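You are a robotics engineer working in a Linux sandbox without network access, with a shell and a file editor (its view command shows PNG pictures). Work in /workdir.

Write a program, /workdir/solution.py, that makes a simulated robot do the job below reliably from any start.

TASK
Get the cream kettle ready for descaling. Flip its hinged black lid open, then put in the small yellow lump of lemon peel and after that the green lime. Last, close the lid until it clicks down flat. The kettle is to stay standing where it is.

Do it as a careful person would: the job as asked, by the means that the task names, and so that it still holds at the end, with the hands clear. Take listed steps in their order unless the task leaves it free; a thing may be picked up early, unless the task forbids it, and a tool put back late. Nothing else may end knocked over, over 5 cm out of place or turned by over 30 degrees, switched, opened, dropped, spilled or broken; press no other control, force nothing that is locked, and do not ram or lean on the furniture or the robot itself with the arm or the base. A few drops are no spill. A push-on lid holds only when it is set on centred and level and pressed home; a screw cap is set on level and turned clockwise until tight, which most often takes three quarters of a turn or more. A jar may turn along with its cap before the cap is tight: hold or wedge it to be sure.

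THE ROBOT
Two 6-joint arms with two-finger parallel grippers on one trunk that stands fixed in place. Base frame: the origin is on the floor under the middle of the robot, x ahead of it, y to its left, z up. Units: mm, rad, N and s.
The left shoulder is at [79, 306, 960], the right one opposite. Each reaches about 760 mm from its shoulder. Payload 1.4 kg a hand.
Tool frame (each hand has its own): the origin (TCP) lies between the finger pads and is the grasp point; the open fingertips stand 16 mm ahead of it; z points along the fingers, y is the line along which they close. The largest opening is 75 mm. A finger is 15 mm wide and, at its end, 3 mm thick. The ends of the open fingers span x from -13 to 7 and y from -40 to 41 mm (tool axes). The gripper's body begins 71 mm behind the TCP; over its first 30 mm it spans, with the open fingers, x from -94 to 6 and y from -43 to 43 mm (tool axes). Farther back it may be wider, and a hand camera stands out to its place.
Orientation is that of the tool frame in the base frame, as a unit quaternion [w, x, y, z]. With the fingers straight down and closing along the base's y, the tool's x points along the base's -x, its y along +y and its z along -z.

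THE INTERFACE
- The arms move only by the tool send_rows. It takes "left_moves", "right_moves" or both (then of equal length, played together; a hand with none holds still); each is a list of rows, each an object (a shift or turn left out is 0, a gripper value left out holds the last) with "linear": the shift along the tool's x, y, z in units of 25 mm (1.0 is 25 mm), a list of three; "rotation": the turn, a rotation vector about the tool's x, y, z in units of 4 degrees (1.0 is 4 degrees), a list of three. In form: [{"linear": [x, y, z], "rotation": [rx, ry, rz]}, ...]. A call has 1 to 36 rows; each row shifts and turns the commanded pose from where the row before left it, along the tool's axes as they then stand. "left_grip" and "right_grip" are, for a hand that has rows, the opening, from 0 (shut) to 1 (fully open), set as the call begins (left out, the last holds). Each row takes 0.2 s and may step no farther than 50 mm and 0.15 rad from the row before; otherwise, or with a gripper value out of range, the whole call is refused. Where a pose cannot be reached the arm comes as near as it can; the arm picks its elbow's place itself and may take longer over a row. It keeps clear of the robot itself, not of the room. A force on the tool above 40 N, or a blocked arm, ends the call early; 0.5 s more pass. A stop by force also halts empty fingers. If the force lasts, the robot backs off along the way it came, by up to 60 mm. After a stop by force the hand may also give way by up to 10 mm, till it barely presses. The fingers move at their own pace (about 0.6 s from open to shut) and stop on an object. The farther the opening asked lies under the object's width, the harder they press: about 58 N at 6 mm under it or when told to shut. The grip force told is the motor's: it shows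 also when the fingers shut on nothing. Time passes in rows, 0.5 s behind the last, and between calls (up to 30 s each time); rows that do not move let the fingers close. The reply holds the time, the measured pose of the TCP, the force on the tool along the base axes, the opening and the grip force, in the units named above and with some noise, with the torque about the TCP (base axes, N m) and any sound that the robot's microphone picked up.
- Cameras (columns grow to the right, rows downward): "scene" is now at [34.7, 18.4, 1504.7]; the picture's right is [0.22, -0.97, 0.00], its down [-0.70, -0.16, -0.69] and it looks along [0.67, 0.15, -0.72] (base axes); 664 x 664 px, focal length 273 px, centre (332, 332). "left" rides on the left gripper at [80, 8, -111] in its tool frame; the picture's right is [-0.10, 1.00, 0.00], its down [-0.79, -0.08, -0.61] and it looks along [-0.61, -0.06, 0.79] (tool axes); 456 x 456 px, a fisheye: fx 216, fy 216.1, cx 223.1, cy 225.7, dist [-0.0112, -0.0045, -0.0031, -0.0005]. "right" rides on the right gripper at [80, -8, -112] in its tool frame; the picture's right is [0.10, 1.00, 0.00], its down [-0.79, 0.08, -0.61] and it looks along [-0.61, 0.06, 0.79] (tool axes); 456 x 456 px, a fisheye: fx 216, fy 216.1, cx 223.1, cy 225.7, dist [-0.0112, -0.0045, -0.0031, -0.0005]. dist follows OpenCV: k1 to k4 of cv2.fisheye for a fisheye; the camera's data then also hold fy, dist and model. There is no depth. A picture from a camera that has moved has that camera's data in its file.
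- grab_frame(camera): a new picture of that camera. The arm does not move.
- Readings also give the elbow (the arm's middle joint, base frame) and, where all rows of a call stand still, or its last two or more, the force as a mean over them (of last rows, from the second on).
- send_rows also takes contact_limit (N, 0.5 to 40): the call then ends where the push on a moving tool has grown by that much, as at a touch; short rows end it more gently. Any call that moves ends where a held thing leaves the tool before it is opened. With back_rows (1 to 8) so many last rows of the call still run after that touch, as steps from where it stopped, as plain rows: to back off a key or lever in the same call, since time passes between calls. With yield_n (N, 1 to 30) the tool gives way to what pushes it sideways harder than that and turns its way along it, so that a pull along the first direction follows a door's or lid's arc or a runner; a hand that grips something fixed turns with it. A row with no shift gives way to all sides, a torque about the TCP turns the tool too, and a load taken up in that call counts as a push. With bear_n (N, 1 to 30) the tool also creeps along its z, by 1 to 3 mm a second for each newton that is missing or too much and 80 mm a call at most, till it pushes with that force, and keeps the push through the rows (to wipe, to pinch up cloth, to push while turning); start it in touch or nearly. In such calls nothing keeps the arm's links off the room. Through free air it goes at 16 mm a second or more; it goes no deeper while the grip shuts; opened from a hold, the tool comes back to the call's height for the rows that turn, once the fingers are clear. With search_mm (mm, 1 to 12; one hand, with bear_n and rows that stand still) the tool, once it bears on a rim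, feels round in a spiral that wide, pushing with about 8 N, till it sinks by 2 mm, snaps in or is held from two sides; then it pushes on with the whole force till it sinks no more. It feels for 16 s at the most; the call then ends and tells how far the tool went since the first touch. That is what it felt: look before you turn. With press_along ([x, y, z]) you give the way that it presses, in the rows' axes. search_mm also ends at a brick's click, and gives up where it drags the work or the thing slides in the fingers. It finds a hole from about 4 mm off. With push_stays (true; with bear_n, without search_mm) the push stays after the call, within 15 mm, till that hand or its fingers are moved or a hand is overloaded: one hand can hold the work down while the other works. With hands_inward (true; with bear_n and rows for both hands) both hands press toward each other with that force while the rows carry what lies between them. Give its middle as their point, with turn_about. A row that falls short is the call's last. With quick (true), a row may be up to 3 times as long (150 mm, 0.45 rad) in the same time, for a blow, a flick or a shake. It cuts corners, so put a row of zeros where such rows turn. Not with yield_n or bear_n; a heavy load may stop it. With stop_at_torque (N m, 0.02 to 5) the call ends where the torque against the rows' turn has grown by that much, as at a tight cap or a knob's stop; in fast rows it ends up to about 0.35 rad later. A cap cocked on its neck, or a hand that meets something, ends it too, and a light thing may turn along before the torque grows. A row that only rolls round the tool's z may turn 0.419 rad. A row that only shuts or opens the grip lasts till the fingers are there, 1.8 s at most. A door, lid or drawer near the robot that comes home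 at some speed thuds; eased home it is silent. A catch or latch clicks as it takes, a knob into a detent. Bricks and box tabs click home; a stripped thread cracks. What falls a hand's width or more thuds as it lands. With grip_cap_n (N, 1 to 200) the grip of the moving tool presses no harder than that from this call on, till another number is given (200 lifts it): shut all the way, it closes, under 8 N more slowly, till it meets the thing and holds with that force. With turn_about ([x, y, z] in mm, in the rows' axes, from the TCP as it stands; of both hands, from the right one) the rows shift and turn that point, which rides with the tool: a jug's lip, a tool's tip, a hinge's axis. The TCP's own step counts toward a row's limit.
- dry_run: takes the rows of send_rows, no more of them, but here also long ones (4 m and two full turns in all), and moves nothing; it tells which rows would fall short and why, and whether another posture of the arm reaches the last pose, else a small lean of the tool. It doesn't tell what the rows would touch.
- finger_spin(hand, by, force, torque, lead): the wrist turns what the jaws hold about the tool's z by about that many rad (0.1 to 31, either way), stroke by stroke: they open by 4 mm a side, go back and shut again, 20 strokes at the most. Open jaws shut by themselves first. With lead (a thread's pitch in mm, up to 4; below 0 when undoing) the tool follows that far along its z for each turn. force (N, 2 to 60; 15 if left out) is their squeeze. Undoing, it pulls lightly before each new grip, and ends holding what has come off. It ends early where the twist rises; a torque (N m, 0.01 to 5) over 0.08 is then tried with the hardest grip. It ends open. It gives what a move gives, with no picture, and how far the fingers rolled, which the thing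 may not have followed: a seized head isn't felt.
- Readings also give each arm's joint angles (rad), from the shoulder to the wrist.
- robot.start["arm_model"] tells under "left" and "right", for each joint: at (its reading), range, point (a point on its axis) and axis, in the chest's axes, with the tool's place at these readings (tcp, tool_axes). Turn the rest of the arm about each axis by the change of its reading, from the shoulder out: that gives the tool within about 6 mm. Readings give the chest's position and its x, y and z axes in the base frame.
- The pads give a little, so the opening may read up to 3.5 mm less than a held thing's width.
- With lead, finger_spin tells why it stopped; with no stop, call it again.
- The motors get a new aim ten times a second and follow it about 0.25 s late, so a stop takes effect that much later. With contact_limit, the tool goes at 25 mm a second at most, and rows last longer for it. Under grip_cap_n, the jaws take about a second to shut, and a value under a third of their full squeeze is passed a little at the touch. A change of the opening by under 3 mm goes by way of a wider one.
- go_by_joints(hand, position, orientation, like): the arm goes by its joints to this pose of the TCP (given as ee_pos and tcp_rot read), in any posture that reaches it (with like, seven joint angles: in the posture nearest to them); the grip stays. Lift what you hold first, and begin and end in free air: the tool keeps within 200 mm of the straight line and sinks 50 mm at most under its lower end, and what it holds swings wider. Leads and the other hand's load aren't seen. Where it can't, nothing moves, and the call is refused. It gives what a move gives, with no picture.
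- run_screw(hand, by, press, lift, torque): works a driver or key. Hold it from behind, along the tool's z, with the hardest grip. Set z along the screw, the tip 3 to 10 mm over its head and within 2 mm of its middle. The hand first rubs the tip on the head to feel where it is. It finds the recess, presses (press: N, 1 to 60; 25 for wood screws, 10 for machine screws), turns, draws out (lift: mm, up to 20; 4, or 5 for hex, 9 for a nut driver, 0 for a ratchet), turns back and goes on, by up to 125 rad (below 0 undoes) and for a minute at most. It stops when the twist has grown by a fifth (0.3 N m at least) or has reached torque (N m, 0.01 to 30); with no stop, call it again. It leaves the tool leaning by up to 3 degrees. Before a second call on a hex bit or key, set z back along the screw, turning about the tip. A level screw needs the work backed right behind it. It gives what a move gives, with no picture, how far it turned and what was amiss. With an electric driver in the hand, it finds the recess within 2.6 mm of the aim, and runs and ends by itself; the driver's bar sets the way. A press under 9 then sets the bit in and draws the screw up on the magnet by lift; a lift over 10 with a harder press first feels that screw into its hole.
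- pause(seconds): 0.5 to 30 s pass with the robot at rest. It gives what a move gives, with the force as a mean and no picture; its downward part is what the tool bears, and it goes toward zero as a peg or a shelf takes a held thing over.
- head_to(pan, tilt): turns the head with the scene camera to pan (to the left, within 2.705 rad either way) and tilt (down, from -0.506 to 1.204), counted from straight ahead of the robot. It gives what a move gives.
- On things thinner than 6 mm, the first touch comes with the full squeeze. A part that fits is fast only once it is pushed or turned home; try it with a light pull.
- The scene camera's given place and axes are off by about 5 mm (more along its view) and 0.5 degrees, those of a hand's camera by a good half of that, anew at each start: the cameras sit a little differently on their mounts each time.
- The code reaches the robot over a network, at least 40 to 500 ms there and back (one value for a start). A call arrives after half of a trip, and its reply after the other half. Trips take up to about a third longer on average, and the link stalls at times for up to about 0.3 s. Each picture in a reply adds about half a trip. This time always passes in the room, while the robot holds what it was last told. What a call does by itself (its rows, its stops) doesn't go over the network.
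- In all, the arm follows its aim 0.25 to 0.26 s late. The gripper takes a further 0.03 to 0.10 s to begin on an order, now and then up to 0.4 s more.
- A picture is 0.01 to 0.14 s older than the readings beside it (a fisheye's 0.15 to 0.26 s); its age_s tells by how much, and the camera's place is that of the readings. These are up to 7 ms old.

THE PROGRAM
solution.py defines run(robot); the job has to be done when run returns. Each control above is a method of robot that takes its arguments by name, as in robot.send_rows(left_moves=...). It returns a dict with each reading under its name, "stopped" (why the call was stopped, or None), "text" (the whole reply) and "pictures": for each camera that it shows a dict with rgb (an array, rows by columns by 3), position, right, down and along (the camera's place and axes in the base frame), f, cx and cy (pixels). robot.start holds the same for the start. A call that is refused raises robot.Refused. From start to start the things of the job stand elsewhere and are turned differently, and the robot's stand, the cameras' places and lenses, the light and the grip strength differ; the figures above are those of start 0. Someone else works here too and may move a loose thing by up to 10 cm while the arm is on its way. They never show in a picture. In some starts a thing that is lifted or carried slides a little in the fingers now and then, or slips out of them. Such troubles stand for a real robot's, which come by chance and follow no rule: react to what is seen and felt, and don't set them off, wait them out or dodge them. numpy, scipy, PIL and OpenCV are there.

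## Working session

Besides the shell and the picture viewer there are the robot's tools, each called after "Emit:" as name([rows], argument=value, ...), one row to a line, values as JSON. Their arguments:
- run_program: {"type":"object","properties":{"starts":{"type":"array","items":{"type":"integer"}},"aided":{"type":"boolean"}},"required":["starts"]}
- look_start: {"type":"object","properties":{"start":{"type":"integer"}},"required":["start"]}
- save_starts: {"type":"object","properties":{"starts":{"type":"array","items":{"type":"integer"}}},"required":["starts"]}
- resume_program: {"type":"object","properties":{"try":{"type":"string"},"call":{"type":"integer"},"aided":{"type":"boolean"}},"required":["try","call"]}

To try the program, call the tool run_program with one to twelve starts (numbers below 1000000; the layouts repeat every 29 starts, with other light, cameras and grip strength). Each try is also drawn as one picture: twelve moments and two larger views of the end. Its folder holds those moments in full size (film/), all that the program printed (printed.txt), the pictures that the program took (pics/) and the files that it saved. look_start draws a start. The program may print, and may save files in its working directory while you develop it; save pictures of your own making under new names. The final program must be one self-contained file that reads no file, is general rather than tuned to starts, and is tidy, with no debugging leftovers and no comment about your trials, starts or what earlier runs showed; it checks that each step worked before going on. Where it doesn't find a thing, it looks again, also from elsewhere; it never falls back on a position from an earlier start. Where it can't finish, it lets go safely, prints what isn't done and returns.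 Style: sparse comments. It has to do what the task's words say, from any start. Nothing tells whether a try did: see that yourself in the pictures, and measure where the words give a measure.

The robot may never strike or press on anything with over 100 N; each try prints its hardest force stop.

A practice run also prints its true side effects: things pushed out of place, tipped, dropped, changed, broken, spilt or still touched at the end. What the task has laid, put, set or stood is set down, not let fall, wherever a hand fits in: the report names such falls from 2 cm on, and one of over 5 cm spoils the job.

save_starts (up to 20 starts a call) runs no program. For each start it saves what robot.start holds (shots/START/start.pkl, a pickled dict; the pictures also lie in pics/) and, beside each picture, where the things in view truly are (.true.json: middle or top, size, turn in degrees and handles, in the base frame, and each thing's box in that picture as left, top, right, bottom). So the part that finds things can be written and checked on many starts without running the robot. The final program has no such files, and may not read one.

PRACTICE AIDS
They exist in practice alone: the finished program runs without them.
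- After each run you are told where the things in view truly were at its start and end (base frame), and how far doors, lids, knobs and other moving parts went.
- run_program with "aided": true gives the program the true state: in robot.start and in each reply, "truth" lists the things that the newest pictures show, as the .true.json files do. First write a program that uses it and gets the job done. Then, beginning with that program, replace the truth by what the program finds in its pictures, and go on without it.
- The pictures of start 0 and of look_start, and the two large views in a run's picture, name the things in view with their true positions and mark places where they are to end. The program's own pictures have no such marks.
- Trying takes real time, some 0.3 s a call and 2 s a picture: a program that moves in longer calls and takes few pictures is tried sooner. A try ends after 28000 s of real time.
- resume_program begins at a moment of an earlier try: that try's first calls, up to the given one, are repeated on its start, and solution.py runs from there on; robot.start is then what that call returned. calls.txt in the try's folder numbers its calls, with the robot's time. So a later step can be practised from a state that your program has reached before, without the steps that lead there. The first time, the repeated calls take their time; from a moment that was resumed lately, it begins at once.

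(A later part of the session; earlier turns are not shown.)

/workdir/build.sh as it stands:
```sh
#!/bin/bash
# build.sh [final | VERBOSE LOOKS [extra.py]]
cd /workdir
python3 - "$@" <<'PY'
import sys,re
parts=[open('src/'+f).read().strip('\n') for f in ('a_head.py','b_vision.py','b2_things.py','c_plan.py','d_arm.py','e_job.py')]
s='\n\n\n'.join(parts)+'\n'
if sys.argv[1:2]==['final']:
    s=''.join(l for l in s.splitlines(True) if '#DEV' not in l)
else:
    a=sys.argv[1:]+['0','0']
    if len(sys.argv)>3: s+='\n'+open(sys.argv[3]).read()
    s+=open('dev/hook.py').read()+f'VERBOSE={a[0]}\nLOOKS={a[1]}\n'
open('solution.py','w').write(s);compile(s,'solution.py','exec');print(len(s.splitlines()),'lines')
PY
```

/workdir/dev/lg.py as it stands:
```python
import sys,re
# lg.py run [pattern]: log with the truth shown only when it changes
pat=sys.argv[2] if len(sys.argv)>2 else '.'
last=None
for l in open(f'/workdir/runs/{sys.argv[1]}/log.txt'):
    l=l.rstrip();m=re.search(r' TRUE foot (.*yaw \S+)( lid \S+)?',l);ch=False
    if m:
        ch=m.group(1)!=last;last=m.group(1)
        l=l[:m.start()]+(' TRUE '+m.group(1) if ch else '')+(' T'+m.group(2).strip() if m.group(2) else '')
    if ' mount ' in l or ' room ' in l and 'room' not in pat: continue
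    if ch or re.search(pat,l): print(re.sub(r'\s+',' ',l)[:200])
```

```bash
cd /workdir; for s in 145 148 143; do echo == $s; grep -h "HARNESS\|PRINT Tr" runs/032_start$s/log.txt | cut -c1-170; done; grep " room " runs/032_start134/log.txt | cut -c1-260; ./build.sh 0 0
```

```text
== 145
[23 45s] HARNESS look_round lemon peel True [690.4 311.6 921.5] head [689.4 309.4 921.5]
[48 91s] HARNESS look_round lime True [460.3 -39.3 937. ] head [457.9 -37.5 937. ]
[82 156s] HARNESS inside False dict_keys(['carrot end'])
== 148
[23 50s] HARNESS look_round lemon peel True [515.1 210.  921.5] head [516.  207.3 921.5]
[54 108s] HARNESS look_round lime True [ 653.2 -239.4  937. ] head [ 651.6 -240.6  937. ]
[88 188s] HARNESS inside False dict_keys(['carrot end'])
== 143
[24 48s] HARNESS look_round lemon peel True [730.3 173.3 921.5] head [721.5 173.5 921.5]
[50 92s] HARNESS look_round lime True [ 556.1 -242.5  937. ] head [ 561.9 -240.5  937. ]
[84 157s] HARNESS inside False dict_keys(['carrot end'])
[6 10s] room [603.2 168.3 914. ] yaw 209.6 {lime=([ 789.7 -133.3  937. ] (786.00 -132.00 937.00)) carrot end=([ 561.8 -155.9  921.5] None)}
[20 42s] room [606.1 168.7 914. ] yaw 208.9 {lime=([ 789.7 -133.2  937. ] (786.00 -132.00 937.00)) carrot end=([ 561.8 -155.9  921.5] (560.00 -156.00 925.00))}
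1782 lines
```

Emit:
run_program(starts=[134,141,124,121,132,167], aided=true)

```text
start 134: the program ran to its end; ended at 359 s after 188 calls; force stops 0; side effects: none; picture: runs/033_start134/film.png
truly, at the start (base frame, mm): kettle lid middle [599.0, 167.0, 1113.0], turned to -0.0 degrees (shut 0.0, open 82.0); lemon peel middle [786.0, 255.0, 925.0], turned 80.0 degrees; kettle middle [575.0, 153.0, 1012.0], turned -150.0 degrees; lime middle [786.0, -132.0, 937.0], turned -48.0 degrees; kettle switch middle [506.0, 225.0, 936.0], turned to -0.0 degrees (shut 0.0, open 14.0); carrot end middle [560.0, -156.0, 925.0], turned 0.0 degrees; top snack drawer middle [685.0, 215.0, 746.0], slid to 0.0 (shut 0.0, open 475.0)
truly, at the end (base frame, mm): kettle lid middle [597.0, 165.0, 1113.0], turned to -0.0 degrees (shut 0.0, open 82.0); kettle middle [572.0, 152.0, 1012.0], turned -152.0 degrees; kettle switch middle [506.0, 226.0, 936.0], turned to 0.0 degrees (shut 0.0, open 14.0)
truly, parts that move: kettle lid turns from 0 (shut) to 82 (open) degrees: -0 at the start, -0 to 82 on the way, -0 at the end; kettle switch turns from 0 (shut) to 14 (open) degrees: -0 at the start, -0 to -0 on the way, 0 at the end; top snack drawer slides from 0 (shut) to 475 (open) mm: 0 at the start, 0 to 0 on the way, 0 at the end; top utensil drawer slides from 0 (shut) to 475 (open) mm: 0 at the start, 0 to 0 on the way, 0 at the end; salad spinner lid turns from 0 (shut) to 100 (open) degrees: -0 at the start, -0 to -0 on the way, -0 at the end; salad spinner crank turns from 0 (shut) to 360 (open) degrees: 0 at the start, 0 to 0 on the way, 0 at the end; spinner basket turns from 0 (shut) to 360 (open) degrees: 0 at the start, 0 to 0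 on the way, 0 at the end; middle snack drawer slides from 0 (shut) to 475 (open) mm: 0 at the start, 0 to 0 on the way, 0 at the end
Trouble: the lime is not where it was
Done: the lemon peel and the lime are in the kettle, and its lid is shut.
cpu 35 calls 188 time 359.2

start 141: the program ran to its end; ended at 188 s after 78 calls; force stops 0; side effects: none; picture: runs/033_start141/film.png
truly, at the start (base frame, mm): kettle lid middle [490.0, -58.0, 1113.0], turned to -0.0 degrees (shut 0.0, open 82.0); lemon peel middle [691.0, 54.0, 925.0], turned -11.0 degrees; kettle middle [474.0, -34.0, 1012.0], turned 126.0 degrees; lime middle [538.0, -390.0, 937.0], turned -143.0 degrees; carrot end middle [460.0, -420.0, 925.0], turned 0.0 degrees; kettle switch middle [538.0, 41.0, 936.0], turned to -0.0 degrees (shut 0.0, open 14.0); top snack drawer middle [585.0, 65.0, 746.0], slid to 0.0 (shut 0.0, open 475.0)
truly, at the end (base frame, mm): kettle lid middle [489.0, -57.0, 1113.0], turned to -0.0 degrees (shut 0.0, open 82.0); lemon peel middle [541.0, -81.0, 953.0], turned 22.0 degrees; kettle middle [473.0, -34.0, 1012.0], turned 126.0 degrees; carrot end middle [460.0, -420.0, 925.0], turned 0.0 degrees
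truly, parts that move: kettle lid turns from 0 (shut) to 82 (open) degrees: -0 at the start, -0 to 82 on the way, -0 at the end; kettle switch turns from 0 (shut) to 14 (open) degrees: -0 at the start, -0 to -0 on the way, 0 at the end; top snack drawer slides from 0 (shut) to 475 (open) mm: 0 at the start, 0 to 0 on the way, 0 at the end; salad spinner crank turns from 0 (shut) to 360 (open) degrees: 0 at the start, 0 to 0 on the way, 0 at the end; salad spinner lid turns from 0 (shut) to 100 (open) degrees: -0 at the start, -0 to -0 on the way, -0 at the end; spinner basket turns from 0 (shut) to 360 (open) degrees: 0 at the start, 0 to 0 on the way, 0 at the end; top utensil drawer slides from 0 (shut) to 475 (open) mm: 0 at the start, 0 to 0 on the way, 0 at the end
Done: the lemon peel and the lime are in the kettle, and its lid is shut.
cpu 24 calls 78 time 187.5

start 124: the program ran to its end; ended at 261 s after 132 calls; force stops 0; side effects: none; picture: runs/033_start124/film.png
truly, at the start (base frame, mm): kettle lid middle [620.0, 55.0, 1113.0], turned to -0.0 degrees (shut 0.0, open 82.0); lemon peel middle [546.0, 286.0, 925.0], turned -80.0 degrees; kettle middle [596.0, 41.0, 1012.0], turned -150.0 degrees; lime middle [689.0, -277.0, 937.0], turned -72.0 degrees; carrot end middle [560.0, -242.0, 925.0], turned 0.0 degrees; kettle switch middle [527.0, 114.0, 936.0], turned to -0.0 degrees (shut 0.0, open 14.0); top snack drawer middle [685.0, 115.0, 746.0], slid to 0.0 (shut 0.0, open 475.0)
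truly, at the end (base frame, mm): kettle lid middle [620.0, 55.0, 1113.0], turned to -0.0 degrees (shut 0.0, open 82.0); kettle middle [596.0, 41.0, 1012.0], turned -150.0 degrees; carrot end middle [560.0, -242.0, 925.0], turned 0.0 degrees
truly, parts that move: kettle lid turns from 0 (shut) to 82 (open) degrees: -0 at the start, -0 to 82 on the way, -0 at the end; kettle switch turns from 0 (shut) to 14 (open) degrees: -0 at the start, -0 to -0 on the way, 0 at the end; top snack drawer slides from 0 (shut) to 475 (open) mm: 0 at the start, 0 to 0 on the way, 0 at the end; salad spinner crank turns from 0 (shut) to 360 (open) degrees: 0 at the start, 0 to 0 on the way, 0 at the end; spinner basket turns from 0 (shut) to 360 (open) degrees: 0 at the start, 0 to 0 on the way, 0 at the end; salad spinner lid turns from 0 (shut) to 100 (open) degrees: -0 at the start, -0 to -0 on the way, -0 at the end
Trouble: the lime is not where it was
Trouble: the right hand can't bring the lime to the kettle
Trouble: the right arm was stopped: stopped in row 7 (right hand): the held thing left the tool; the commanded pose is now the measured one
Done: the lemon peel and the lime are in the kettle, and its lid is shut.
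cpu 27 calls 132 time 260.7

start 121: the program ran to its end; ended at 196 s after 83 calls; force stops 0; side effects: none; picture: runs/033_start121/film.png
truly, at the start (base frame, mm): kettle lid middle [460.0, -118.0, 1113.0], turned to -0.0 degrees (shut 0.0, open 82.0); lemon peel middle [579.0, 57.0, 925.0], turned 164.0 degrees; kettle middle [488.0, -120.0, 1012.0], turned -4.0 degrees; lime middle [553.0, -383.0, 937.0], turned -6.0 degrees; carrot end middle [350.0, -370.0, 925.0], turned 0.0 degrees; kettle switch middle [505.0, -218.0, 936.0], turned to -0.0 degrees (shut 0.0, open 14.0); top snack drawer middle [535.0, 65.0, 746.0], slid to 0.0 (shut 0.0, open 475.0)
truly, at the end (base frame, mm): kettle lid middle [461.0, -118.0, 1113.0], turned to -0.0 degrees (shut 0.0, open 82.0); lemon peel middle [505.0, -147.0, 947.0], turned 169.0 degrees; kettle middle [488.0, -120.0, 1012.0], turned -4.0 degrees; lime middle [467.0, -130.0, 952.0], turned -9.0 degrees; carrot end middle [350.0, -370.0, 925.0], turned 0.0 degrees; kettle switch middle [505.0, -218.0, 936.0], turned to 0.0 degrees (shut 0.0, open 14.0)
truly, parts that move: kettle lid turns from 0 (shut) to 82 (open) degrees: -0 at the start, -0 to 82 on the way, -0 at the end; kettle switch turns from 0 (shut) to 14 (open) degrees: -0 at the start, -0 to -0 on the way, 0 at the end; top snack drawer slides from 0 (shut) to 475 (open) mm: 0 at the start, 0 to 0 on the way, 0 at the end; salad spinner crank turns from 0 (shut) to 360 (open) degrees: 0 at the start, 0 to 0 on the way, 0 at the end; salad spinner lid turns from 0 (shut) to 100 (open) degrees: -0 at the start, -0 to -0 on the way, -0 at the end; spinner basket turns from 0 (shut) to 360 (open) degrees: 0 at the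 start, 0 to 0 on the way, 0 at the end; middle snack drawer slides from 0 (shut) to 475 (open) mm: 0 at the start, 0 to 0 on the way, 0 at the end
Done: the lemon peel and the lime are in the kettle, and its lid is shut.
cpu 18 calls 83 time 195.8

start 132: the program ran to its end; ended at 182 s after 88 calls; force stops 0; side effects: none; picture: runs/033_start132/film.png
truly, at the start (base frame, mm): kettle lid middle [464.0, -14.0, 1113.0], turned to -0.0 degrees (shut 0.0, open 82.0); lemon peel middle [485.0, 130.0, 925.0], turned -94.0 degrees; kettle middle [492.0, -18.0, 1012.0], turned -7.0 degrees; lime middle [569.0, -155.0, 937.0], turned 156.0 degrees; carrot end middle [510.0, -269.0, 925.0], turned 0.0 degrees; kettle switch middle [505.0, -116.0, 936.0], turned to -0.0 degrees (shut 0.0, open 14.0); top snack drawer middle [635.0, 65.0, 746.0], slid to 0.0 (shut 0.0, open 475.0)
truly, at the end (base frame, mm): kettle lid middle [464.0, -14.0, 1113.0], turned to -0.0 degrees (shut 0.0, open 82.0); lemon peel middle [511.0, -42.0, 953.0], turned -85.0 degrees; kettle middle [492.0, -18.0, 1012.0], turned -7.0 degrees; carrot end middle [510.0, -269.0, 925.0], turned 0.0 degrees; kettle switch middle [505.0, -116.0, 936.0], turned to 0.0 degrees (shut 0.0, open 14.0)
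truly, parts that move: kettle lid turns from 0 (shut) to 82 (open) degrees: -0 at the start, -0 to 81.9 on the way, -0 at the end; kettle switch turns from 0 (shut) to 14 (open) degrees: -0 at the start, -0 to -0 on the way, 0 at the end; top snack drawer slides from 0 (shut) to 475 (open) mm: 0 at the start, 0 to 0 on the way, 0 at the end; salad spinner crank turns from 0 (shut) to 360 (open) degrees: 0 at the start, 0 to 0 on the way, 0 at the end; spinner basket turns from 0 (shut) to 360 (open) degrees: 0 at the start, 0 to 0 on the way, 0 at the end; salad spinner lid turns from 0 (shut) to 100 (open) degrees: -0 at the start, -0 to -0 on the way, -0 at the end
Done: the lemon peel and the lime are in the kettle, and its lid is shut.
cpu 19 calls 88 time 181.3

start 167: the program ran to its end; ended at 209 s after 90 calls; force stops 0; side effects: none; picture: runs/033_start167/film.png
truly, at the start (base frame, mm): kettle lid middle [599.0, -80.0, 1113.0], turned to -0.0 degrees (shut 0.0, open 82.0); lemon peel middle [598.0, 137.0, 925.0], turned -141.0 degrees; kettle middle [627.0, -81.0, 1012.0], turned -2.0 degrees; lime middle [724.0, -229.0, 937.0], turned 11.0 degrees; carrot end middle [610.0, -375.0, 925.0], turned 0.0 degrees; kettle switch middle [648.0, -178.0, 936.0], turned to -0.0 degrees (shut 0.0, open 14.0)
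truly, at the end (base frame, mm): kettle lid middle [599.0, -80.0, 1113.0], turned to -0.0 degrees (shut 0.0, open 82.0); lemon peel middle [647.0, -103.0, 953.0], turned -99.0 degrees; kettle middle [627.0, -81.0, 1012.0], turned -2.0 degrees; carrot end middle [610.0, -375.0, 925.0], turned 0.0 degrees
truly, parts that move: kettle lid turns from 0 (shut) to 82 (open) degrees: -0 at the start, -0 to 82 on the way, -0 at the end; kettle switch turns from 0 (shut) to 14 (open) degrees: -0 at the start, -0 to -0 on the way, 0 at the end; top snack drawer slides from 0 (shut) to 475 (open) mm: 0 at the start, 0 to 0 on the way, 0 at the end; spinner basket turns from 0 (shut) to 360 (open) degrees: 0 at the start, 0 to 0 on the way, 0 at the end; salad spinner crank turns from 0 (shut) to 360 (open) degrees: 0 at the start, 0 to 0 on the way, 0 at the end; salad spinner lid turns from 0 (shut) to 100 (open) degrees: -0 at the start, -0 to -0 on the way, -0 at the end
Done: the lemon peel and the lime are in the kettle, and its lid is shut.
cpu 13 calls 90 time 207.9
```

```bash
cd /workdir; python3 dev/lg.py 033_start124 'room|.' | awk -F'[][ ]' '$2>=44' | grep -v "settle\|learnt" | cut -c1-190 | head -70
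```

```text
[44 86s] survey q 0.90 shift [ 2. 2. -2.2] turn [-0.1 -0. 3. ] lid 81.5 Tlid 81.9
[44 86s] room [620.6 49.8 914. ] yaw 210.0 {lime=([ 682.6 -285.5 937. ] (689.00 -277.00 937.00)) carrot end=([ 554.6 -250.5 921.5] (560.00 -242.00 925.00))}
[44 86s] fetch lime (inf 0.91) {left=2.73 right=7.14}
[44 86s] plan {cost=0.91 side=right p=[ 679.7 -285.6 938.3] axes=hpr[1, 42, 0] hover=[ 635.2 -286.6 1000.4] opening=75.00}
[45 94s] right 18 rows [ 633. -287.8 1002.8] F [-7.4 -0.9 -2.6] w 75.10
[46 94s] sight fruit lime inf None None
[46 94s] PRINT Trouble: the lime is not where it was
[49 100s] survey q 0.91 shift [ 2. 2. -2.2] turn [-0.1 -0. 3. ] lid 81.5 Tlid 81.9
[49 100s] room [620.6 49.8 914. ] yaw 210.0 {lime=([ 682.7 -285.5 937. ] (689.00 -277.00 937.00)) carrot end=([ 554.5 -250.4 921.5] (560.00 -242.00 925.00))}
[49 100s] fetch lime (inf 0.90) {left=2.73 right=7.14}
[49 100s] plan {cost=0.90 side=right p=[ 679.8 -285.5 938.3] axes=hpr[1, 42, 0] hover=[ 635.2 -286.6 1000.4] opening=75.00}
[50 107s] right 18 rows [ 634.9 -287. 1003.5] F [-4.8 -0.5 -1.5] w 75.10
[51 107s] sight fruit lime 1.21 [-22.1 -11.3 -17.4] (1.30 1.00 1.13 0.71)
[51 107s] fetch lime (inf 2.07) {left=2.73 right=7.14}
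[51 107s] plan {cost=2.07 side=right p=[ 679.7 -285.8 938.4] axes=hpr[1, 36, -15] hover=[ 631.1 -286.9 995.7] opening=75.00}
[52 109s] right 6 rows [ 654.1 -276. 1013.6] F [7.1 0.6 1.9] w 75.10
[53 109s] sight fruit lime 0.75 [ 4.1 -2.1 -1.3] (1.29 1.00 1.15 0.71)
[56 112s] sight fruit lime 4.49 [7.2 3.1 0.2] (1.25 1.00 1.05 0.71)
[61 117s] sight fruit lime 5.67 [ 1. -0.6 1.7] (1.28 0.91 1.03 0.72)
[61 117s] at fruit [-2.6 1. -4.6] [4.8 2.4 0.7]
[63 120s] right 2 rows [ 692.6 -273.8 956.6] F [4.7 0.5 1.3] w 55.20
[65 123s] load 3 [ 2.1 -0.3 1. 29.5] 54.90
[65 123s] PRINT Trouble: the right hand can't bring the lime to the kettle
[66 125s] right 2 rows [ 641. -277.4 1001.1] F [7. 0.5 0.3] w 54.90
[67 127s] right 7 rows [ 586. -280.5 1055.5] F [-4.2 -0.9 -2.3] w 43.20 stopped in row 7 (right hand): the held thing left the tool; the commanded pose is now the measured one
[67 127s] PRINT Trouble: the right arm was stopped: stopped in row 7 (right hand): the held thing left the tool; the commanded pose is now the measured one
[68 128s] right 2 rows [ 585.7 -280.6 1055.4] F [-0.7 0.1 -0.4] w 28.40
[72 139s] right 2 rows [ 699.8 -274.1 966.4] F [-9.2 -0.1 -1. ] w 75.20
[76 147s] survey q 0.90 shift [ 2.1 2. -2.2] turn [-0.1 -0. 3. ] lid 81.5 Tlid 81.9
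[76 147s] room [620.6 49.7 914. ] yaw 210.0 {lime=([ 558.4 -301. 937. ] (563.00 -292.00 937.00)) carrot end=([ 554.5 -250.4 921.5] (560.00 -242.00 925.00))}
[76 147s] fetch lime (inf 0.70) {left=2.73 right=inf}
[76 147s] plan {cost=0.70 side=right p=[ 556.7 -298.9 938.7] axes=hpr[-45, 50, 15] hover=[ 529.5 -271.6 1006.6] opening=75.00}
[77 153s] right 17 rows [ 542.5 -260.3 1025.3] F [-3.1 -1.3 -1.1] w 75.20
[78 153s] sight fruit lime 0.65 [ 0.7 -2.8 6.3] (1.11 1.00 1.15 0.69)
[78 153s] relay 1.99 [ 540. -124. 937.]
[81 158s] sight fruit lime 0.86 [4. 3.1 1.9] (1.11 1.00 1.14 0.67)
[86 163s] sight fruit lime 1.15 [ 2.4 0.4 -0.5] (1.08 1.00 1.13 0.68)
[86 163s] at fruit [-2.9 -0.9 -5.5] [ 3.8 -3.8 3.3]
[88 167s] right 2 rows [ 566.4 -288.6 948.6] F [0.5 0. 1. ] w 45.70
[90 170s] load 3 [-0.2 1.6 3. 29.5] 45.60
[93 179s] right 2 rows [ 547.2 -114.5 949.1] F [-0.5 0.4 1.3] w 74.80
[96 186s] survey q 0.91 shift [ 2. 2. -2.2] turn [-0.1 -0. 3. ] lid 81.4 Tlid 81.9
[96 186s] room [620.6 49.8 914. ] yaw 210.0 {lime=([ 538.1 -130.8 937. ] (545.00 -123.00 937.00)) carrot end=([ 554.6 -250.5 921.5] (560.00 -242.00 925.00))}
[96 186s] fetch lime (1.85 0.17) {left=2.73 right=inf}
[96 186s] plan {cost=1.85 side=left p=[ 531.3 -128.1 942.3] axes=hpr[-22, 36, 8] hover=[ 486.3 -109.9 999.6] opening=75.00}
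[97 194s] left 30 rows [ 494.4 -107. 1005.4] F [-3.7 5. -2.2] w 74.90
[98 194s] sight fruit lime 3.78 [-6.3 -1. -1.5] (1.06 1.00 1.06 0.69)
[101 196s] sight fruit lime 5.41 [-1.4 -1.8 -0.5] (1.05 0.91 1.04 0.67)
[104 199s] sight fruit lime 6.18 [-0.3 1. -1.1] (1.07 0.91 1.03 0.71)
[104 199s] at fruit [-1.9 -0.7 -0.9] [ 1.4 -1.6 -0.7]
[105 202s] left 2 rows [ 549.1 -123.5 944. ] F [ 6. -7. 2.6] w 45.60
[107 205s] load 3 [ 2. -2.3 6.3 29.5] 45.60
[107 205s] plan {cost=2.40 side=left place=[-14. -14. 234.] axes=hpr[-66, -10, 0] opening=56.60}
[109 212s] sight left q 0.82 shift [-2.8 0. -2.4] turn [-0.3 0.1 0.1] lid 81.6 Tlid 81.9
[109 212s] load 3 [ 3.7 -2.5 7.4 29.5] 45.60
[111 215s] sight left q 0.83 shift [-1.4 -1.9 -0.5] turn [-0.3 -0.1 -0. ] lid 81.6 Tlid 81.9
[111 215s] load 3 [ 3.4 -2.2 7.2 29.5] 45.60
[114 219s] left 2 rows [ 629.1 82.1 1152.3] F [-3.1 0.4 -1.9] w 56.50 thud
[118 228s] survey q 0.89 shift [ 1.9 2. -2.2] turn [-0.1 -0. 3. ] lid 81.4 Tlid 81.9
[118 228s] room [620.6 49.8 914. ] yaw 210.0 {carrot end=([ 554.6 -250.4 921.5] (560.00 -242.00 925.00))}
[118 228s] close {cost=0.34 side=left hold=(1.96 0.26 0.26 1.43)} {cost=inf}
[119 237s] left 35 rows [ 496.1 46.5 1183.3] F [0.2 0. 3.6] w 51.60
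[120 238s] left 2 rows [ 498.6 50.8 1176.9] F [0.2 0.3 1.8] w 51.60
[121 238s] sight left q 0.77 shift [0.3 5. 2. ] turn [0.3 0.6 0.7] lid 81.9 Tlid 81.9
[124 241s] sight left q 0.85 shift [-1.1 -2.7 0.4] turn [ 0. 0. -0.1] lid 81.9 Tlid 81.9
[126 245s] left 2 rows [ 558.2 23.8 1189.1] F [-2.4 1.1 0.5] w 23.10
[127 252s] left 30 rows [ 632.7 66.9 1138.5] F [-2.6 0.9 0.3] w 23.10 click
[127 252s] swing 0.00 [-0.1 0.2 1.8]
[128 253s] left 2 rows [ 632.6 66.6 1138.4] F [-4.1 1.4 -1.5] w 52.20
[130 255s] lid by left q 0.74 shift [ 2.2 2. -1.7] turn [ 0.1 -0.1 -1. ] lid -0.0 Tlid -0.0
```

```bash
cd /workdir; python3 dev/lg.py 033_start134 'fetch|dragged|relay|PRINT|sight fruit|plan' | cut -c1-170
```

```text
[6 10s] survey q 0.89 shift [ 3.2 2.4 -1.9] turn [-0. -0.1 0.6] lid -1.2 TRUE [601.8 168.5 914. ] yaw -150 Tlid -0.0
[15 30s] sight left q 0.77 shift [2.5 5.1 1.4] turn [ 0.5 0.5 -1.1] lid 80.7 TRUE [599.4 166.6 914. ] yaw -152 Tlid 80.6
[21 48s] fetch lemon peel (inf inf) {left=3.29 right=inf}
[21 48s] plan {cost=7.04 side=left p=[801.1 253.3 979. ] axes=hpr[-33, 8, 90] hover=[ 780.2 267.1 1024. ] opening=75.00 pull=[-30.1 19.8 0. ]}
[23 54s] sight fruit lemon peel 0.06 [ 3.5 -0. 2.1] (1.02 1.00 0.91 0.70)
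[26 56s] sight fruit lemon peel 0.18 [ 2.7 -6.7 -5.9] (1.04 1.00 0.90 0.70)
[30 64s] sight fruit lemon peel 0.05 [ 5.5 -2.9 0.6] (1.03 1.00 0.90 0.70)
[30 64s] dragged [-30.1 19.8 0. ] [771.3 272.2 921.5] (762.00 269.00 925.00)
[30 64s] fetch lemon peel (inf inf) {left=3.29 right=inf}
[30 64s] plan {cost=5.56 side=left p=[789.7 260.6 977.3] axes=hpr[-32, 14, 90] hover=[ 768.5 273.9 1022.3] opening=75.00 pull=[-44. 27.7 0. ]}
[32 66s] sight fruit lemon peel 0.08 [-1.1 6.6 2.7] (1.04 1.00 0.90 0.70)
[35 68s] sight fruit lemon peel 0.10 [ 1.4 -2.9 0.2] (1.02 1.00 0.91 0.69)
[40 78s] sight fruit lemon peel 0.20 [ 7.5 -4. -0.2] (1.02 1.00 0.92 0.69)
[40 78s] dragged [-44. 27.7 0. ] [737.4 292.9 921.5] (728.00 288.00 925.00)
[40 78s] fetch lemon peel (5.81 inf) {left=3.29 right=inf}
[40 78s] plan {cost=5.81 side=left p=[730.1 293.7 933.5] axes=hpr[-11, 36, 8] hover=[682.4 302.6 990.7] opening=52.00}
[42 83s] sight fruit lemon peel 0.35 [-2.7 2.1 -2.1] (1.15 1.00 0.93 0.65)
[44 85s] sight fruit lemon peel 0.11 [ 1.3 -0.2 0.4] (1.16 1.00 0.91 0.65)
[49 90s] sight fruit lemon peel 0.48 [-1.5 0.4 0.8] (1.17 0.83 0.93 0.64)
[52 95s] plan {cost=3.33 side=left place=[ -4. 0. 333.] axes=hpr[-26, 0, 0] opening=40.90}
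[63 117s] fetch lime (inf inf) {left=3.79 right=inf}
[63 117s] plan {cost=5.33 side=right p=[ 792.7 -132.3 1002.8] axes=hpr[25, 8, -90] hover=[ 770. -142.8 1047.8] opening=75.00 pull=[-25.4 -11.8 0. ]}
[65 128s] sight fruit lime 0.06 [ 2.7 -5.9 -8.8] (1.21 1.00 1.20 0.69)
[68 130s] sight fruit lime 0.04 [ 1.2 1.5 -0.8] (1.20 0.87 1.20 0.69)
[72 139s] sight fruit lime 0.16 [-9.4 7.2 -5.1] (1.19 0.94 1.25 0.68)
[72 139s] dragged [-25.4 -11.8 0. ] [ 784. -147.9 937. ] (781.00 -144.00 937.00)
[72 139s] fetch lime (inf inf) {left=3.79 right=inf}
[72 139s] plan {cost=4.04 side=right p=[ 795.2 -147.9 1003.1] axes=hpr[0, 8, 90] hover=[ 770.2 -147.8 1048.1] opening=75.00 pull=[-44. 0.1 0. ]}
[75 148s] sight fruit lime 0.05 [ 1.5 0.8 -3.4] (1.11 1.00 1.20 0.68)
[78 150s] sight fruit lime 0.38 [0.8 0.5 1.7] (1.11 0.95 1.17 0.67)
[83 160s] sight fruit lime 0.01 [-4. -3. -4.7] (1.16 0.99 1.23 0.68)
[83 160s] dragged [-44. 0.1 0. ] [ 761.5 -144.9 937. ] (759.00 -146.00 938.00)
[83 160s] fetch lime (inf 8.94) {left=3.79 right=inf}
[83 160s] plan {cost=8.94 side=right p=[ 753.9 -148. 946. ] axes=hpr[22, 24, -35] hover=[ 703.3 -169. 992.4] opening=68.00}
[85 166s] sight fruit lime 0.26 [-8.4 0. -3.7] (1.23 0.98 1.18 0.67)
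[85 166s] relay 0.38 [552. -40. 937.]
[88 170s] sight fruit lime 0.16 [3.5 0.2 2. ] (1.20 0.94 1.19 0.66)
[93 175s] sight fruit lime inf None None
[93 175s] PRINT Trouble: the lime is not where it was
[96 182s] fetch lime (inf inf) {left=3.79 right=inf}
[96 182s] plan {cost=5.68 side=right p=[ 793.5 -134.8 1002.8] axes=hpr[1, 8, 90] hover=[ 768.5 -135.1 1047.8] opening=75.00 pull=[-28. -0.4 0. ]}
[98 192s] sight fruit lime 0.01 [ 4.9 -0.2 1.6] (1.18 0.97 1.22 0.68)
[101 195s] sight fruit lime 0.01 [0.1 3.3 0.5] (1.15 0.92 1.23 0.68)
[104 202s] sight fruit lime 0.09 [-17.2 -2.3 -1.3] (1.19 0.85 1.21 0.68)
[104 202s] dragged [-28. -0.4 0. ] [ 790.7 -132.8 937. ] (787.00 -135.00 937.00)
[104 202s] fetch lime (inf inf) {left=3.79 right=inf}
[104 202s] plan {cost=4.85 side=right p=[ 798. -132.7 1003. ] axes=hpr[1, 8, 90] hover=[ 773. -133. 1048.] opening=75.00 pull=[-36. -0.6 0. ]}
[106 203s] sight fruit lime 0.00 [-0.3 0.4 0.8] (1.20 0.99 1.22 0.68)
[109 206s] sight fruit lime 0.00 [1.2 1.5 0.5] (1.17 0.78 1.22 0.67)
[112 213s] sight fruit lime 0.08 [-13.6 6.5 -3.2] (1.15 0.84 1.22 0.68)
[112 213s] dragged [-36. -0.6 0. ] [ 782.7 -139.6 937. ] (778.00 -145.00 937.00)
[112 213s] fetch lime (inf inf) {left=3.79 right=inf}
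[112 213s] plan {cost=3.72 side=right p=[ 793. -134.9 1003.1] axes=hpr[25, 8, -90] hover=[ 770.2 -145.3 1048.1] opening=75.00 pull=[-40. -18.3 0. ]}
[115 222s] sight fruit lime 0.26 [-2.6 6. -4.1] (1.16 0.93 1.26 0.69)
[118 224s] sight fruit lime 0.22 [ 1.5 -0.1 3.5] (1.14 0.84 1.26 0.68)
[123 234s] sight fruit lime 0.22 [-25.6 -14.2 -2.4] (1.15 0.73 1.22 0.67)
[123 234s] dragged [-40. -18.3 0. ] [ 784.3 -136.3 937. ] (778.00 -144.00 937.00)
[123 234s] fetch lime (inf inf) {left=3.79 right=inf}
[123 234s] plan {cost=3.86 side=right p=[ 794.6 -131.6 1003.1] axes=hpr[25, 8, -90] hover=[ 771.8 -142.1 1048.1] opening=75.00 pull=[-40. -18.4 0. ]}
[125 236s] sight fruit lime 0.27 [ 0.6 -1. -1.9] (1.16 1.00 1.27 0.69)
[128 238s] sight fruit lime 0.23 [ 1. 1. -0.1] (1.15 0.82 1.26 0.68)
[131 246s] sight fruit lime 0.19 [-11.8 -7.7 -2.8] (1.14 0.84 1.25 0.69)
[131 246s] dragged [-40. -18.4 0. ] [ 772.1 -139.7 937. ] (765.00 -145.00 937.00)
[131 246s] fetch lime (inf 10.78) {left=3.79 right=inf}
[131 246s] plan {cost=10.78 side=right p=[ 764.5 -142.9 946. ] axes=hpr[23, 24, -35] hover=[ 713.9 -164. 992.4] opening=68.00}
[133 250s] sight fruit lime 0.03 [-3. -9.6 -1.8] (1.20 0.91 1.22 0.68)
[133 250s] relay 0.36 [552. -40. 937.]
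[136 254s] sight fruit lime 0.60 [0.7 2.6 2.6] (1.20 0.94 1.16 0.68)
[139 257s] sight fruit lime 1.70 [-0.2 0.7 0.6] (1.20 0.83 1.11 0.65)
[148 279s] fetch lime (0.63 0.12) {left=3.79 right=inf}
[148 279s] plan {cost=0.63 side=left p=[548.9 -38.9 938.5] axes=hpr[-45, 46, 0] hover=[ 519.3 -9.6 1003.6] opening=75.00}
[151 289s] sight fruit lime 0.02 [-5.6 2.9 2. ] (1.22 1.00 1.22 0.68)
[153 291s] sight fruit lime 0.16 [ 0.1 -1.4 -1.9] (1.21 1.00 1.25 0.68)
[157 295s] sight fruit lime 0.00 [-0.6 -0.1 0.4] (1.22 0.97 1.22 0.69)
[161 302s] plan {cost=3.73 side=left place=[ -4. 0. 333.] axes=hpr[-50, 0, 0] opening=63.50}
[188 359s] PRINT Done: the lemon peel and the lime are in the kettle, and its lid is shut.
[188 359s] PRINT cpu 35 calls 188 time 359.20
```

```bash
cd /workdir && ls && wc -l src/*.py && cat build.sh && cat src/a_head.py
```

```text
build.sh
dev
pics
runs
shots
solution.py
src
src_v1
src_v2
src_v3
start0
   95 src/a_head.py
  114 src/b2_things.py
  391 src/b_vision.py
  489 src/c_plan.py
  174 src/d_arm.py
  443 src/e_job.py
 1706 total
#!/bin/bash
# build.sh [final | VERBOSE LOOKS [extra.py]]
cd /workdir
python3 - "$@" <<'PY'
import sys,re
parts=[open('src/'+f).read().strip('\n') for f in ('a_head.py','b_vision.py','b2_things.py','c_plan.py','d_arm.py','e_job.py')]
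s='\n\n\n'.join(parts)+'\n'
if sys.argv[1:2]==['final']:
    s=''.join(l for l in s.splitlines(True) if '#DEV' not in l)
else:
    a=sys.argv[1:]+['0','0']
    if len(sys.argv)>3: s+='\n'+open(sys.argv[3]).read()
    s+=open('dev/hook.py').read()+f'VERBOSE={a[0]}\nLOOKS={a[1]}\n'
open('solution.py','w').write(s);compile(s,'solution.py','exec');print(len(s.splitlines()),'lines')
PY
"""Open the kettle's lid, put in the lemon peel and then the lime, and close the lid."""
import itertools

import cv2
import numpy as np
from scipy.spatial.transform import Rotation

# Lengths are in mm and angles in rad.
DEG = np.pi / 180
UP = np.array([0.0, 0.0, 1.0])
COUNTER = 914.0

# The kettle in its own frame: origin under the body's axis, x toward the handle.
HINGE = np.array([61.7, 0.0, 200.0])
KNOB = np.array([-12.8, 0.0, 223.0])
RIM = 198.0
LID_OPEN = 82 * DEG
WALL = np.array([[12, 77.2], [30, 78], [80, 72.6], [115, 68.5], [150, 65], [RIM, 59.1]])
HANDLE = np.insert([[60, 178.5], [80, 180.9], [100, 181.6], [112.7, 174.9], [119.8, 165.3], [122.5, 151.4], [123.4, 130],
                    [124.8, 105], [126.5, 80], [125.1, 63], [114.9, 50.5], [100.6, 44.6], [78.5, 40.2]], 1, 0, axis=1)
HANDLE_RADIUS = 11.3
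SWITCH = np.array([[38, -66, 22], [58, -101, 22]], float)


class Trouble(Exception):
    """A step went wrong and may be tried again."""


class Stopped(Trouble):
    """A move was ended early, by force or by the loss of what the hand held."""


def unit(v):
    v = np.asarray(v, float)
    return v / np.linalg.norm(v, axis=-1, keepdims=True)


def norm(v):
    return np.linalg.norm(v, axis=-1)


def turn(vector):
    return Rotation.from_rotvec(vector).as_matrix()


def turn_of(matrix):
    return Rotation.from_matrix(matrix).as_rotvec()


def about(axis, angle):
    """Rotation matrices about axis 0, 1 or 2, for any array of angles."""
    angle = np.asarray(angle, float)
    i, j = (axis + 1) % 3, (axis + 2) % 3
    out = np.zeros(angle.shape + (3, 3))
    out[..., axis, axis] = 1
    out[..., i, i] = out[..., j, j] = np.cos(angle)
    out[..., j, i] = np.sin(angle)
    out[..., i, j] = -np.sin(angle)
    return out


def apply(matrix, v):
    return (matrix @ np.asarray(v, float)[..., None])[..., 0]


def grid(*ranges):
    return [g.ravel() for g in np.meshgrid(*[np.asarray(r, float) for r in ranges], indexing="ij")]


def ring(radius, z, x=0.0, n=48):
    a = np.arange(n) * 2 * np.pi / n
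    return np.stack([x + radius * np.cos(a), radius * np.sin(a), np.full(n, float(z))], -1)


def swung(points, angle):
    """Where points of the shut lid are when it stands open by that angle."""
    return HINGE + apply(about(1, angle), np.asarray(points, float) - HINGE)


class Kettle:
    def __init__(self, foot, yaw, lid=0.0):
        self.foot, self.yaw, self.lid = np.asarray(foot, float), float(yaw), float(lid)
        self.axes = about(2, yaw)

    @property
    def is_open(self):
        return self.lid > LID_OPEN / 2

    def to_base(self, points):
        return self.foot + np.asarray(points, float) @ self.axes.T

    def to_own(self, points):
        return (np.asarray(points, float) - self.foot) @ self.axes
```

```bash
cd /workdir && cat src/d_arm.py
```

```text
# ---------------------------------------------------------------- moving an arm

PARKED = np.array([0.7, -0.1, 1.6, 1.1, 0.0, 0.0])
# Friction keeps each moving joint about this far behind its aim.
TRAIL = np.array([2.0, 5.5, 5.5, 7.5, 4.5, 5.5]) / 1000
REST = {"linear": [0.0, 0.0, 0.0]}


def in_steps(pose, way, step):
    for p, axes in way:
        shift, swing = p - pose[0], turn_of(axes @ pose[1].T)
        count = int(max(norm(shift) / step, norm(swing) / 0.145)) + 1
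        for share in np.arange(1, count + 1) / count:
            yield pose[0] + share * shift, turn(share * swing) @ pose[1]
        pose = p, axes


class Arm:
    """Takes true poses, and allows for the error of its readings and for its lag behind the command."""

    def __init__(self, robot, side, room):
        self.robot, self.side, self.room = robot, side, room
        self.twist, self.shift, self.lead, self.lag = np.zeros(6), np.zeros(3), np.zeros(6), np.zeros(6)
        self.load, self.parked, self.in_step, self.heard = None, False, True, ""
        self.read(robot.start)
        self.command, self.goal = self.reading, self.joints
        self.matches, self.mount = [], np.zeros(3)
        if side in robot.start["pictures"]:
            self.find_mount(Picture(robot.start["pictures"][side]))

    def read(self, reply):
        w, x, y, z = reply[f"{self.side}_tcp_rot"]
        self.reading = np.array(reply[f"{self.side}_ee_pos"], float), Rotation.from_quat([x, y, z, w]).as_matrix()
        self.joints = inverse(self.side, *self.reading)[0]
        self.width = reply[f"{self.side}_grip_width"]
        self.heard += str(reply.get("heard") or "")

    def pose_at(self, joints):
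        p, axes, _ = forward(self.side, joints + self.twist)
        return p + self.shift, axes

    @property
    def pose(self):
        return self.pose_at(self.joints)

    def learn(self, p, axes):
        """Takes the hand's true pose. The turn is put down to twisted wrist joints, and the rest to a shift."""
        for _ in range(3):
            now = self.pose[1]
            hinges = turn_of(self.pose_at(self.joints + 1e-3 * np.eye(6)[3:])[1] @ now.T) / 1e-3
            self.twist[3:] += np.linalg.solve(hinges @ hinges.T + 0.02 * np.eye(3),
                                              hinges @ turn_of(axes @ now.T) - 0.02 * self.twist[3:])
        self.shift += p - self.pose[0]

    def forget(self, share):
        self.twist, self.shift = (1 - share) * self.twist, (1 - share) * self.shift

    def balls(self):
        return self.room.balls(self.side, self.joints, self.width, self.load)

    def find_mount(self, picture):
        """Learns from the first few pictures of the open fingers how far the camera sits off its given place."""
        if self.load is None and self.width > 45 and len(self.matches) < 4:
            self.matches.append(match_fingers(picture, *self.reading, self.width))
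            scores = np.mean(self.matches, 0)
            weights = np.exp((scores - scores.max()) / 0.025)
            self.mount = weights @ MOUNT_SHIFTS / weights.sum()
            dbg("mount", self.side, self.mount, scores.max())  #DEV

    def look(self):
        picture = Picture(self.robot.grab_frame(camera=self.side)["pictures"][self.side])
        self.find_mount(picture)
        picture.position += self.reading[1] @ self.mount
        picture.carry(self.reading, self.pose)
        for arm in self.room.arms.values():
            centres, radii = arm.balls()
            picture.hide(centres, radii + 3 * (arm is not self))
        return picture

    def play(self, way, rests=1, **options):
        """Commands these poses one after the other, a row each where they are near enough."""
        way = list(way)
        while True:
            way, rows = list(in_steps(self.command, way, 49)), []
            while way and len(rows) < 36 - rests:
                (p, axes), self.command = self.command, way.pop(0)
                rows.append({"linear": (axes.T @ (self.command[0] - p) / 25).tolist(),
                             "rotation": (turn_of(axes.T @ self.command[1]) / (4 * DEG)).tolist()})
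            reply = self.robot.send_rows(**{f"{self.side}_moves": rows + [REST] * (0 if way else rests)}, **options)
            self.read(reply)
            dbg_joints(self, reply)  #DEV
            if reply["stopped"] or any("out of reach" in key for key in reply):
                self.in_step = False
                if rows or reply["stopped"]:
                    self.command, self.lead, self.lag = self.reading, np.zeros(6), np.zeros(6)
            if reply["stopped"]:
                raise Stopped(f"the {self.side} arm was stopped: {reply['stopped']}")
            if not way:
                return

    def grip(self, opening, force=25.0):
        self.play([], rests=2, grip_cap_n=force, **{f"{self.side}_grip": opening / FULL_OPENING})

    def drive(self, postures, **options):
        """Goes through postures, each joint's aim leading it the way that it moves."""
        aims = []
        for before, posture in zip([self.joints, *postures], postures):
            self.lead = np.clip(self.lead + 3 * (posture - before), -TRAIL, TRAIL)
            aims.append(posture + self.lead + self.lag)
        self.goal, self.parked = postures[-1], False
        self.play(zip(*within_reach(self.side, *forward(self.side, np.array(aims))[:2])), **options)

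    def corrected(self, p, axes):
        """The readings that go with true poses. At a joint's limit it gives up on correcting the turn."""
        p = np.reshape(p, (-1, 3))
        axes = np.broadcast_to(axes, (len(p), 3, 3))
        q = self.room.postures(self.side, p, axes)[0]
        read, read_axes, _ = forward(self.side, q)
        places, swings = p + read - self.pose_at(q)[0], turn_of(read_axes @ np.swapaxes(axes, 1, 2))
        for share in (1, 0.7, 0.35, 0):
            turned = turn(share * swings) @ axes
            if inverse(self.side, places, turned)[1].min() > 0.01:
                break
        return places, turned

    def reaches(self, p, axes):
        return inverse(self.side, *self.corrected(p, axes))[1].min() > -0.015

    def follow(self, p, axes, step=15.0, **options):
        """Goes through one or more poses in straight lines."""
        places, turned = map(np.array, zip(*in_steps(self.reading, zip(*self.corrected(p, axes)), step)))
        self.drive(inverse(self.side, *within_reach(self.side, places, turned))[0], **options)

    def settle(self, p, axes, within=1.5, tries=3, step=15.0):
        self.follow(p, axes, step)
        for count in range(tries + 1):
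            miss = norm(p - self.pose[0])
            dbg("settle", p - self.pose[0])  #DEV
            if miss > (12 if count else 22):
                raise Trouble(f"the {self.side} hand doesn't get to its place")
            if miss < within or count == tries:
                return
            self.lag = np.clip(self.lag + self.goal - self.joints, -0.03, 0.03)
            self.follow(p, axes, step)

    def travel(self, p, axes, opening=None):
        """Goes a long way, round whatever is in the room."""
        options = {} if opening is None else {f"{self.side}_grip": opening / FULL_OPENING}
        end = inverse(self.side, *within_reach(self.side, *self.corrected(p, axes)))[0][0]
        plan = plan_route(self.room, self.side, self.joints, end, max(self.width, opening or 0), self.load)
        if plan.cost == np.inf:
            raise Trouble(f"there is no clear way for the {self.side} arm")
        q = np.concatenate([np.linspace(a, b, 60, endpoint=False) for a, b in zip(plan.corners, plan.corners[1:])] + [[end]])
        places, turned, _ = forward(self.side, q)
        swings = Rotation.from_matrix(np.swapaxes(turned[:-1], 1, 2) @ turned[1:]).magnitude()
        rows = np.concatenate([[0], np.cumsum(np.maximum(norm(np.diff(places, axis=0)) / 36, swings / 0.12))])
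        share = np.linspace(0, 1, int(1.3 * rows[-1]) + 3)[1:, None]
        eased = (share - 0.3 * np.sin(2 * np.pi * share) / (2 * np.pi)) * rows[-1]
        self.lag = np.zeros(6)
        self.drive(np.hstack([np.interp(eased, rows, joint) for joint in q.T]), **options)
        if norm(self.pose[0] - p) > 45:
            raise Trouble(f"the {self.side} hand didn't get there")

    def park(self):
        posture = PARKED * [SIDES[self.side], 1, 1, 1, 1, 1]
        if not self.parked:
            self.travel(*self.pose_at(posture))
            self.parked = True
        if not self.in_step:
            # Rows are relative; after a stop only a move to a given pose makes the command known again.
            p, axes, _ = forward(self.side, posture)
            x, y, z, w = Rotation.from_matrix(axes).as_quat()
            self.read(self.robot.go_by_joints(hand=self.side, position=p.tolist(), orientation=[w, x, y, z]))
            self.command, self.in_step = (p, axes), True
```

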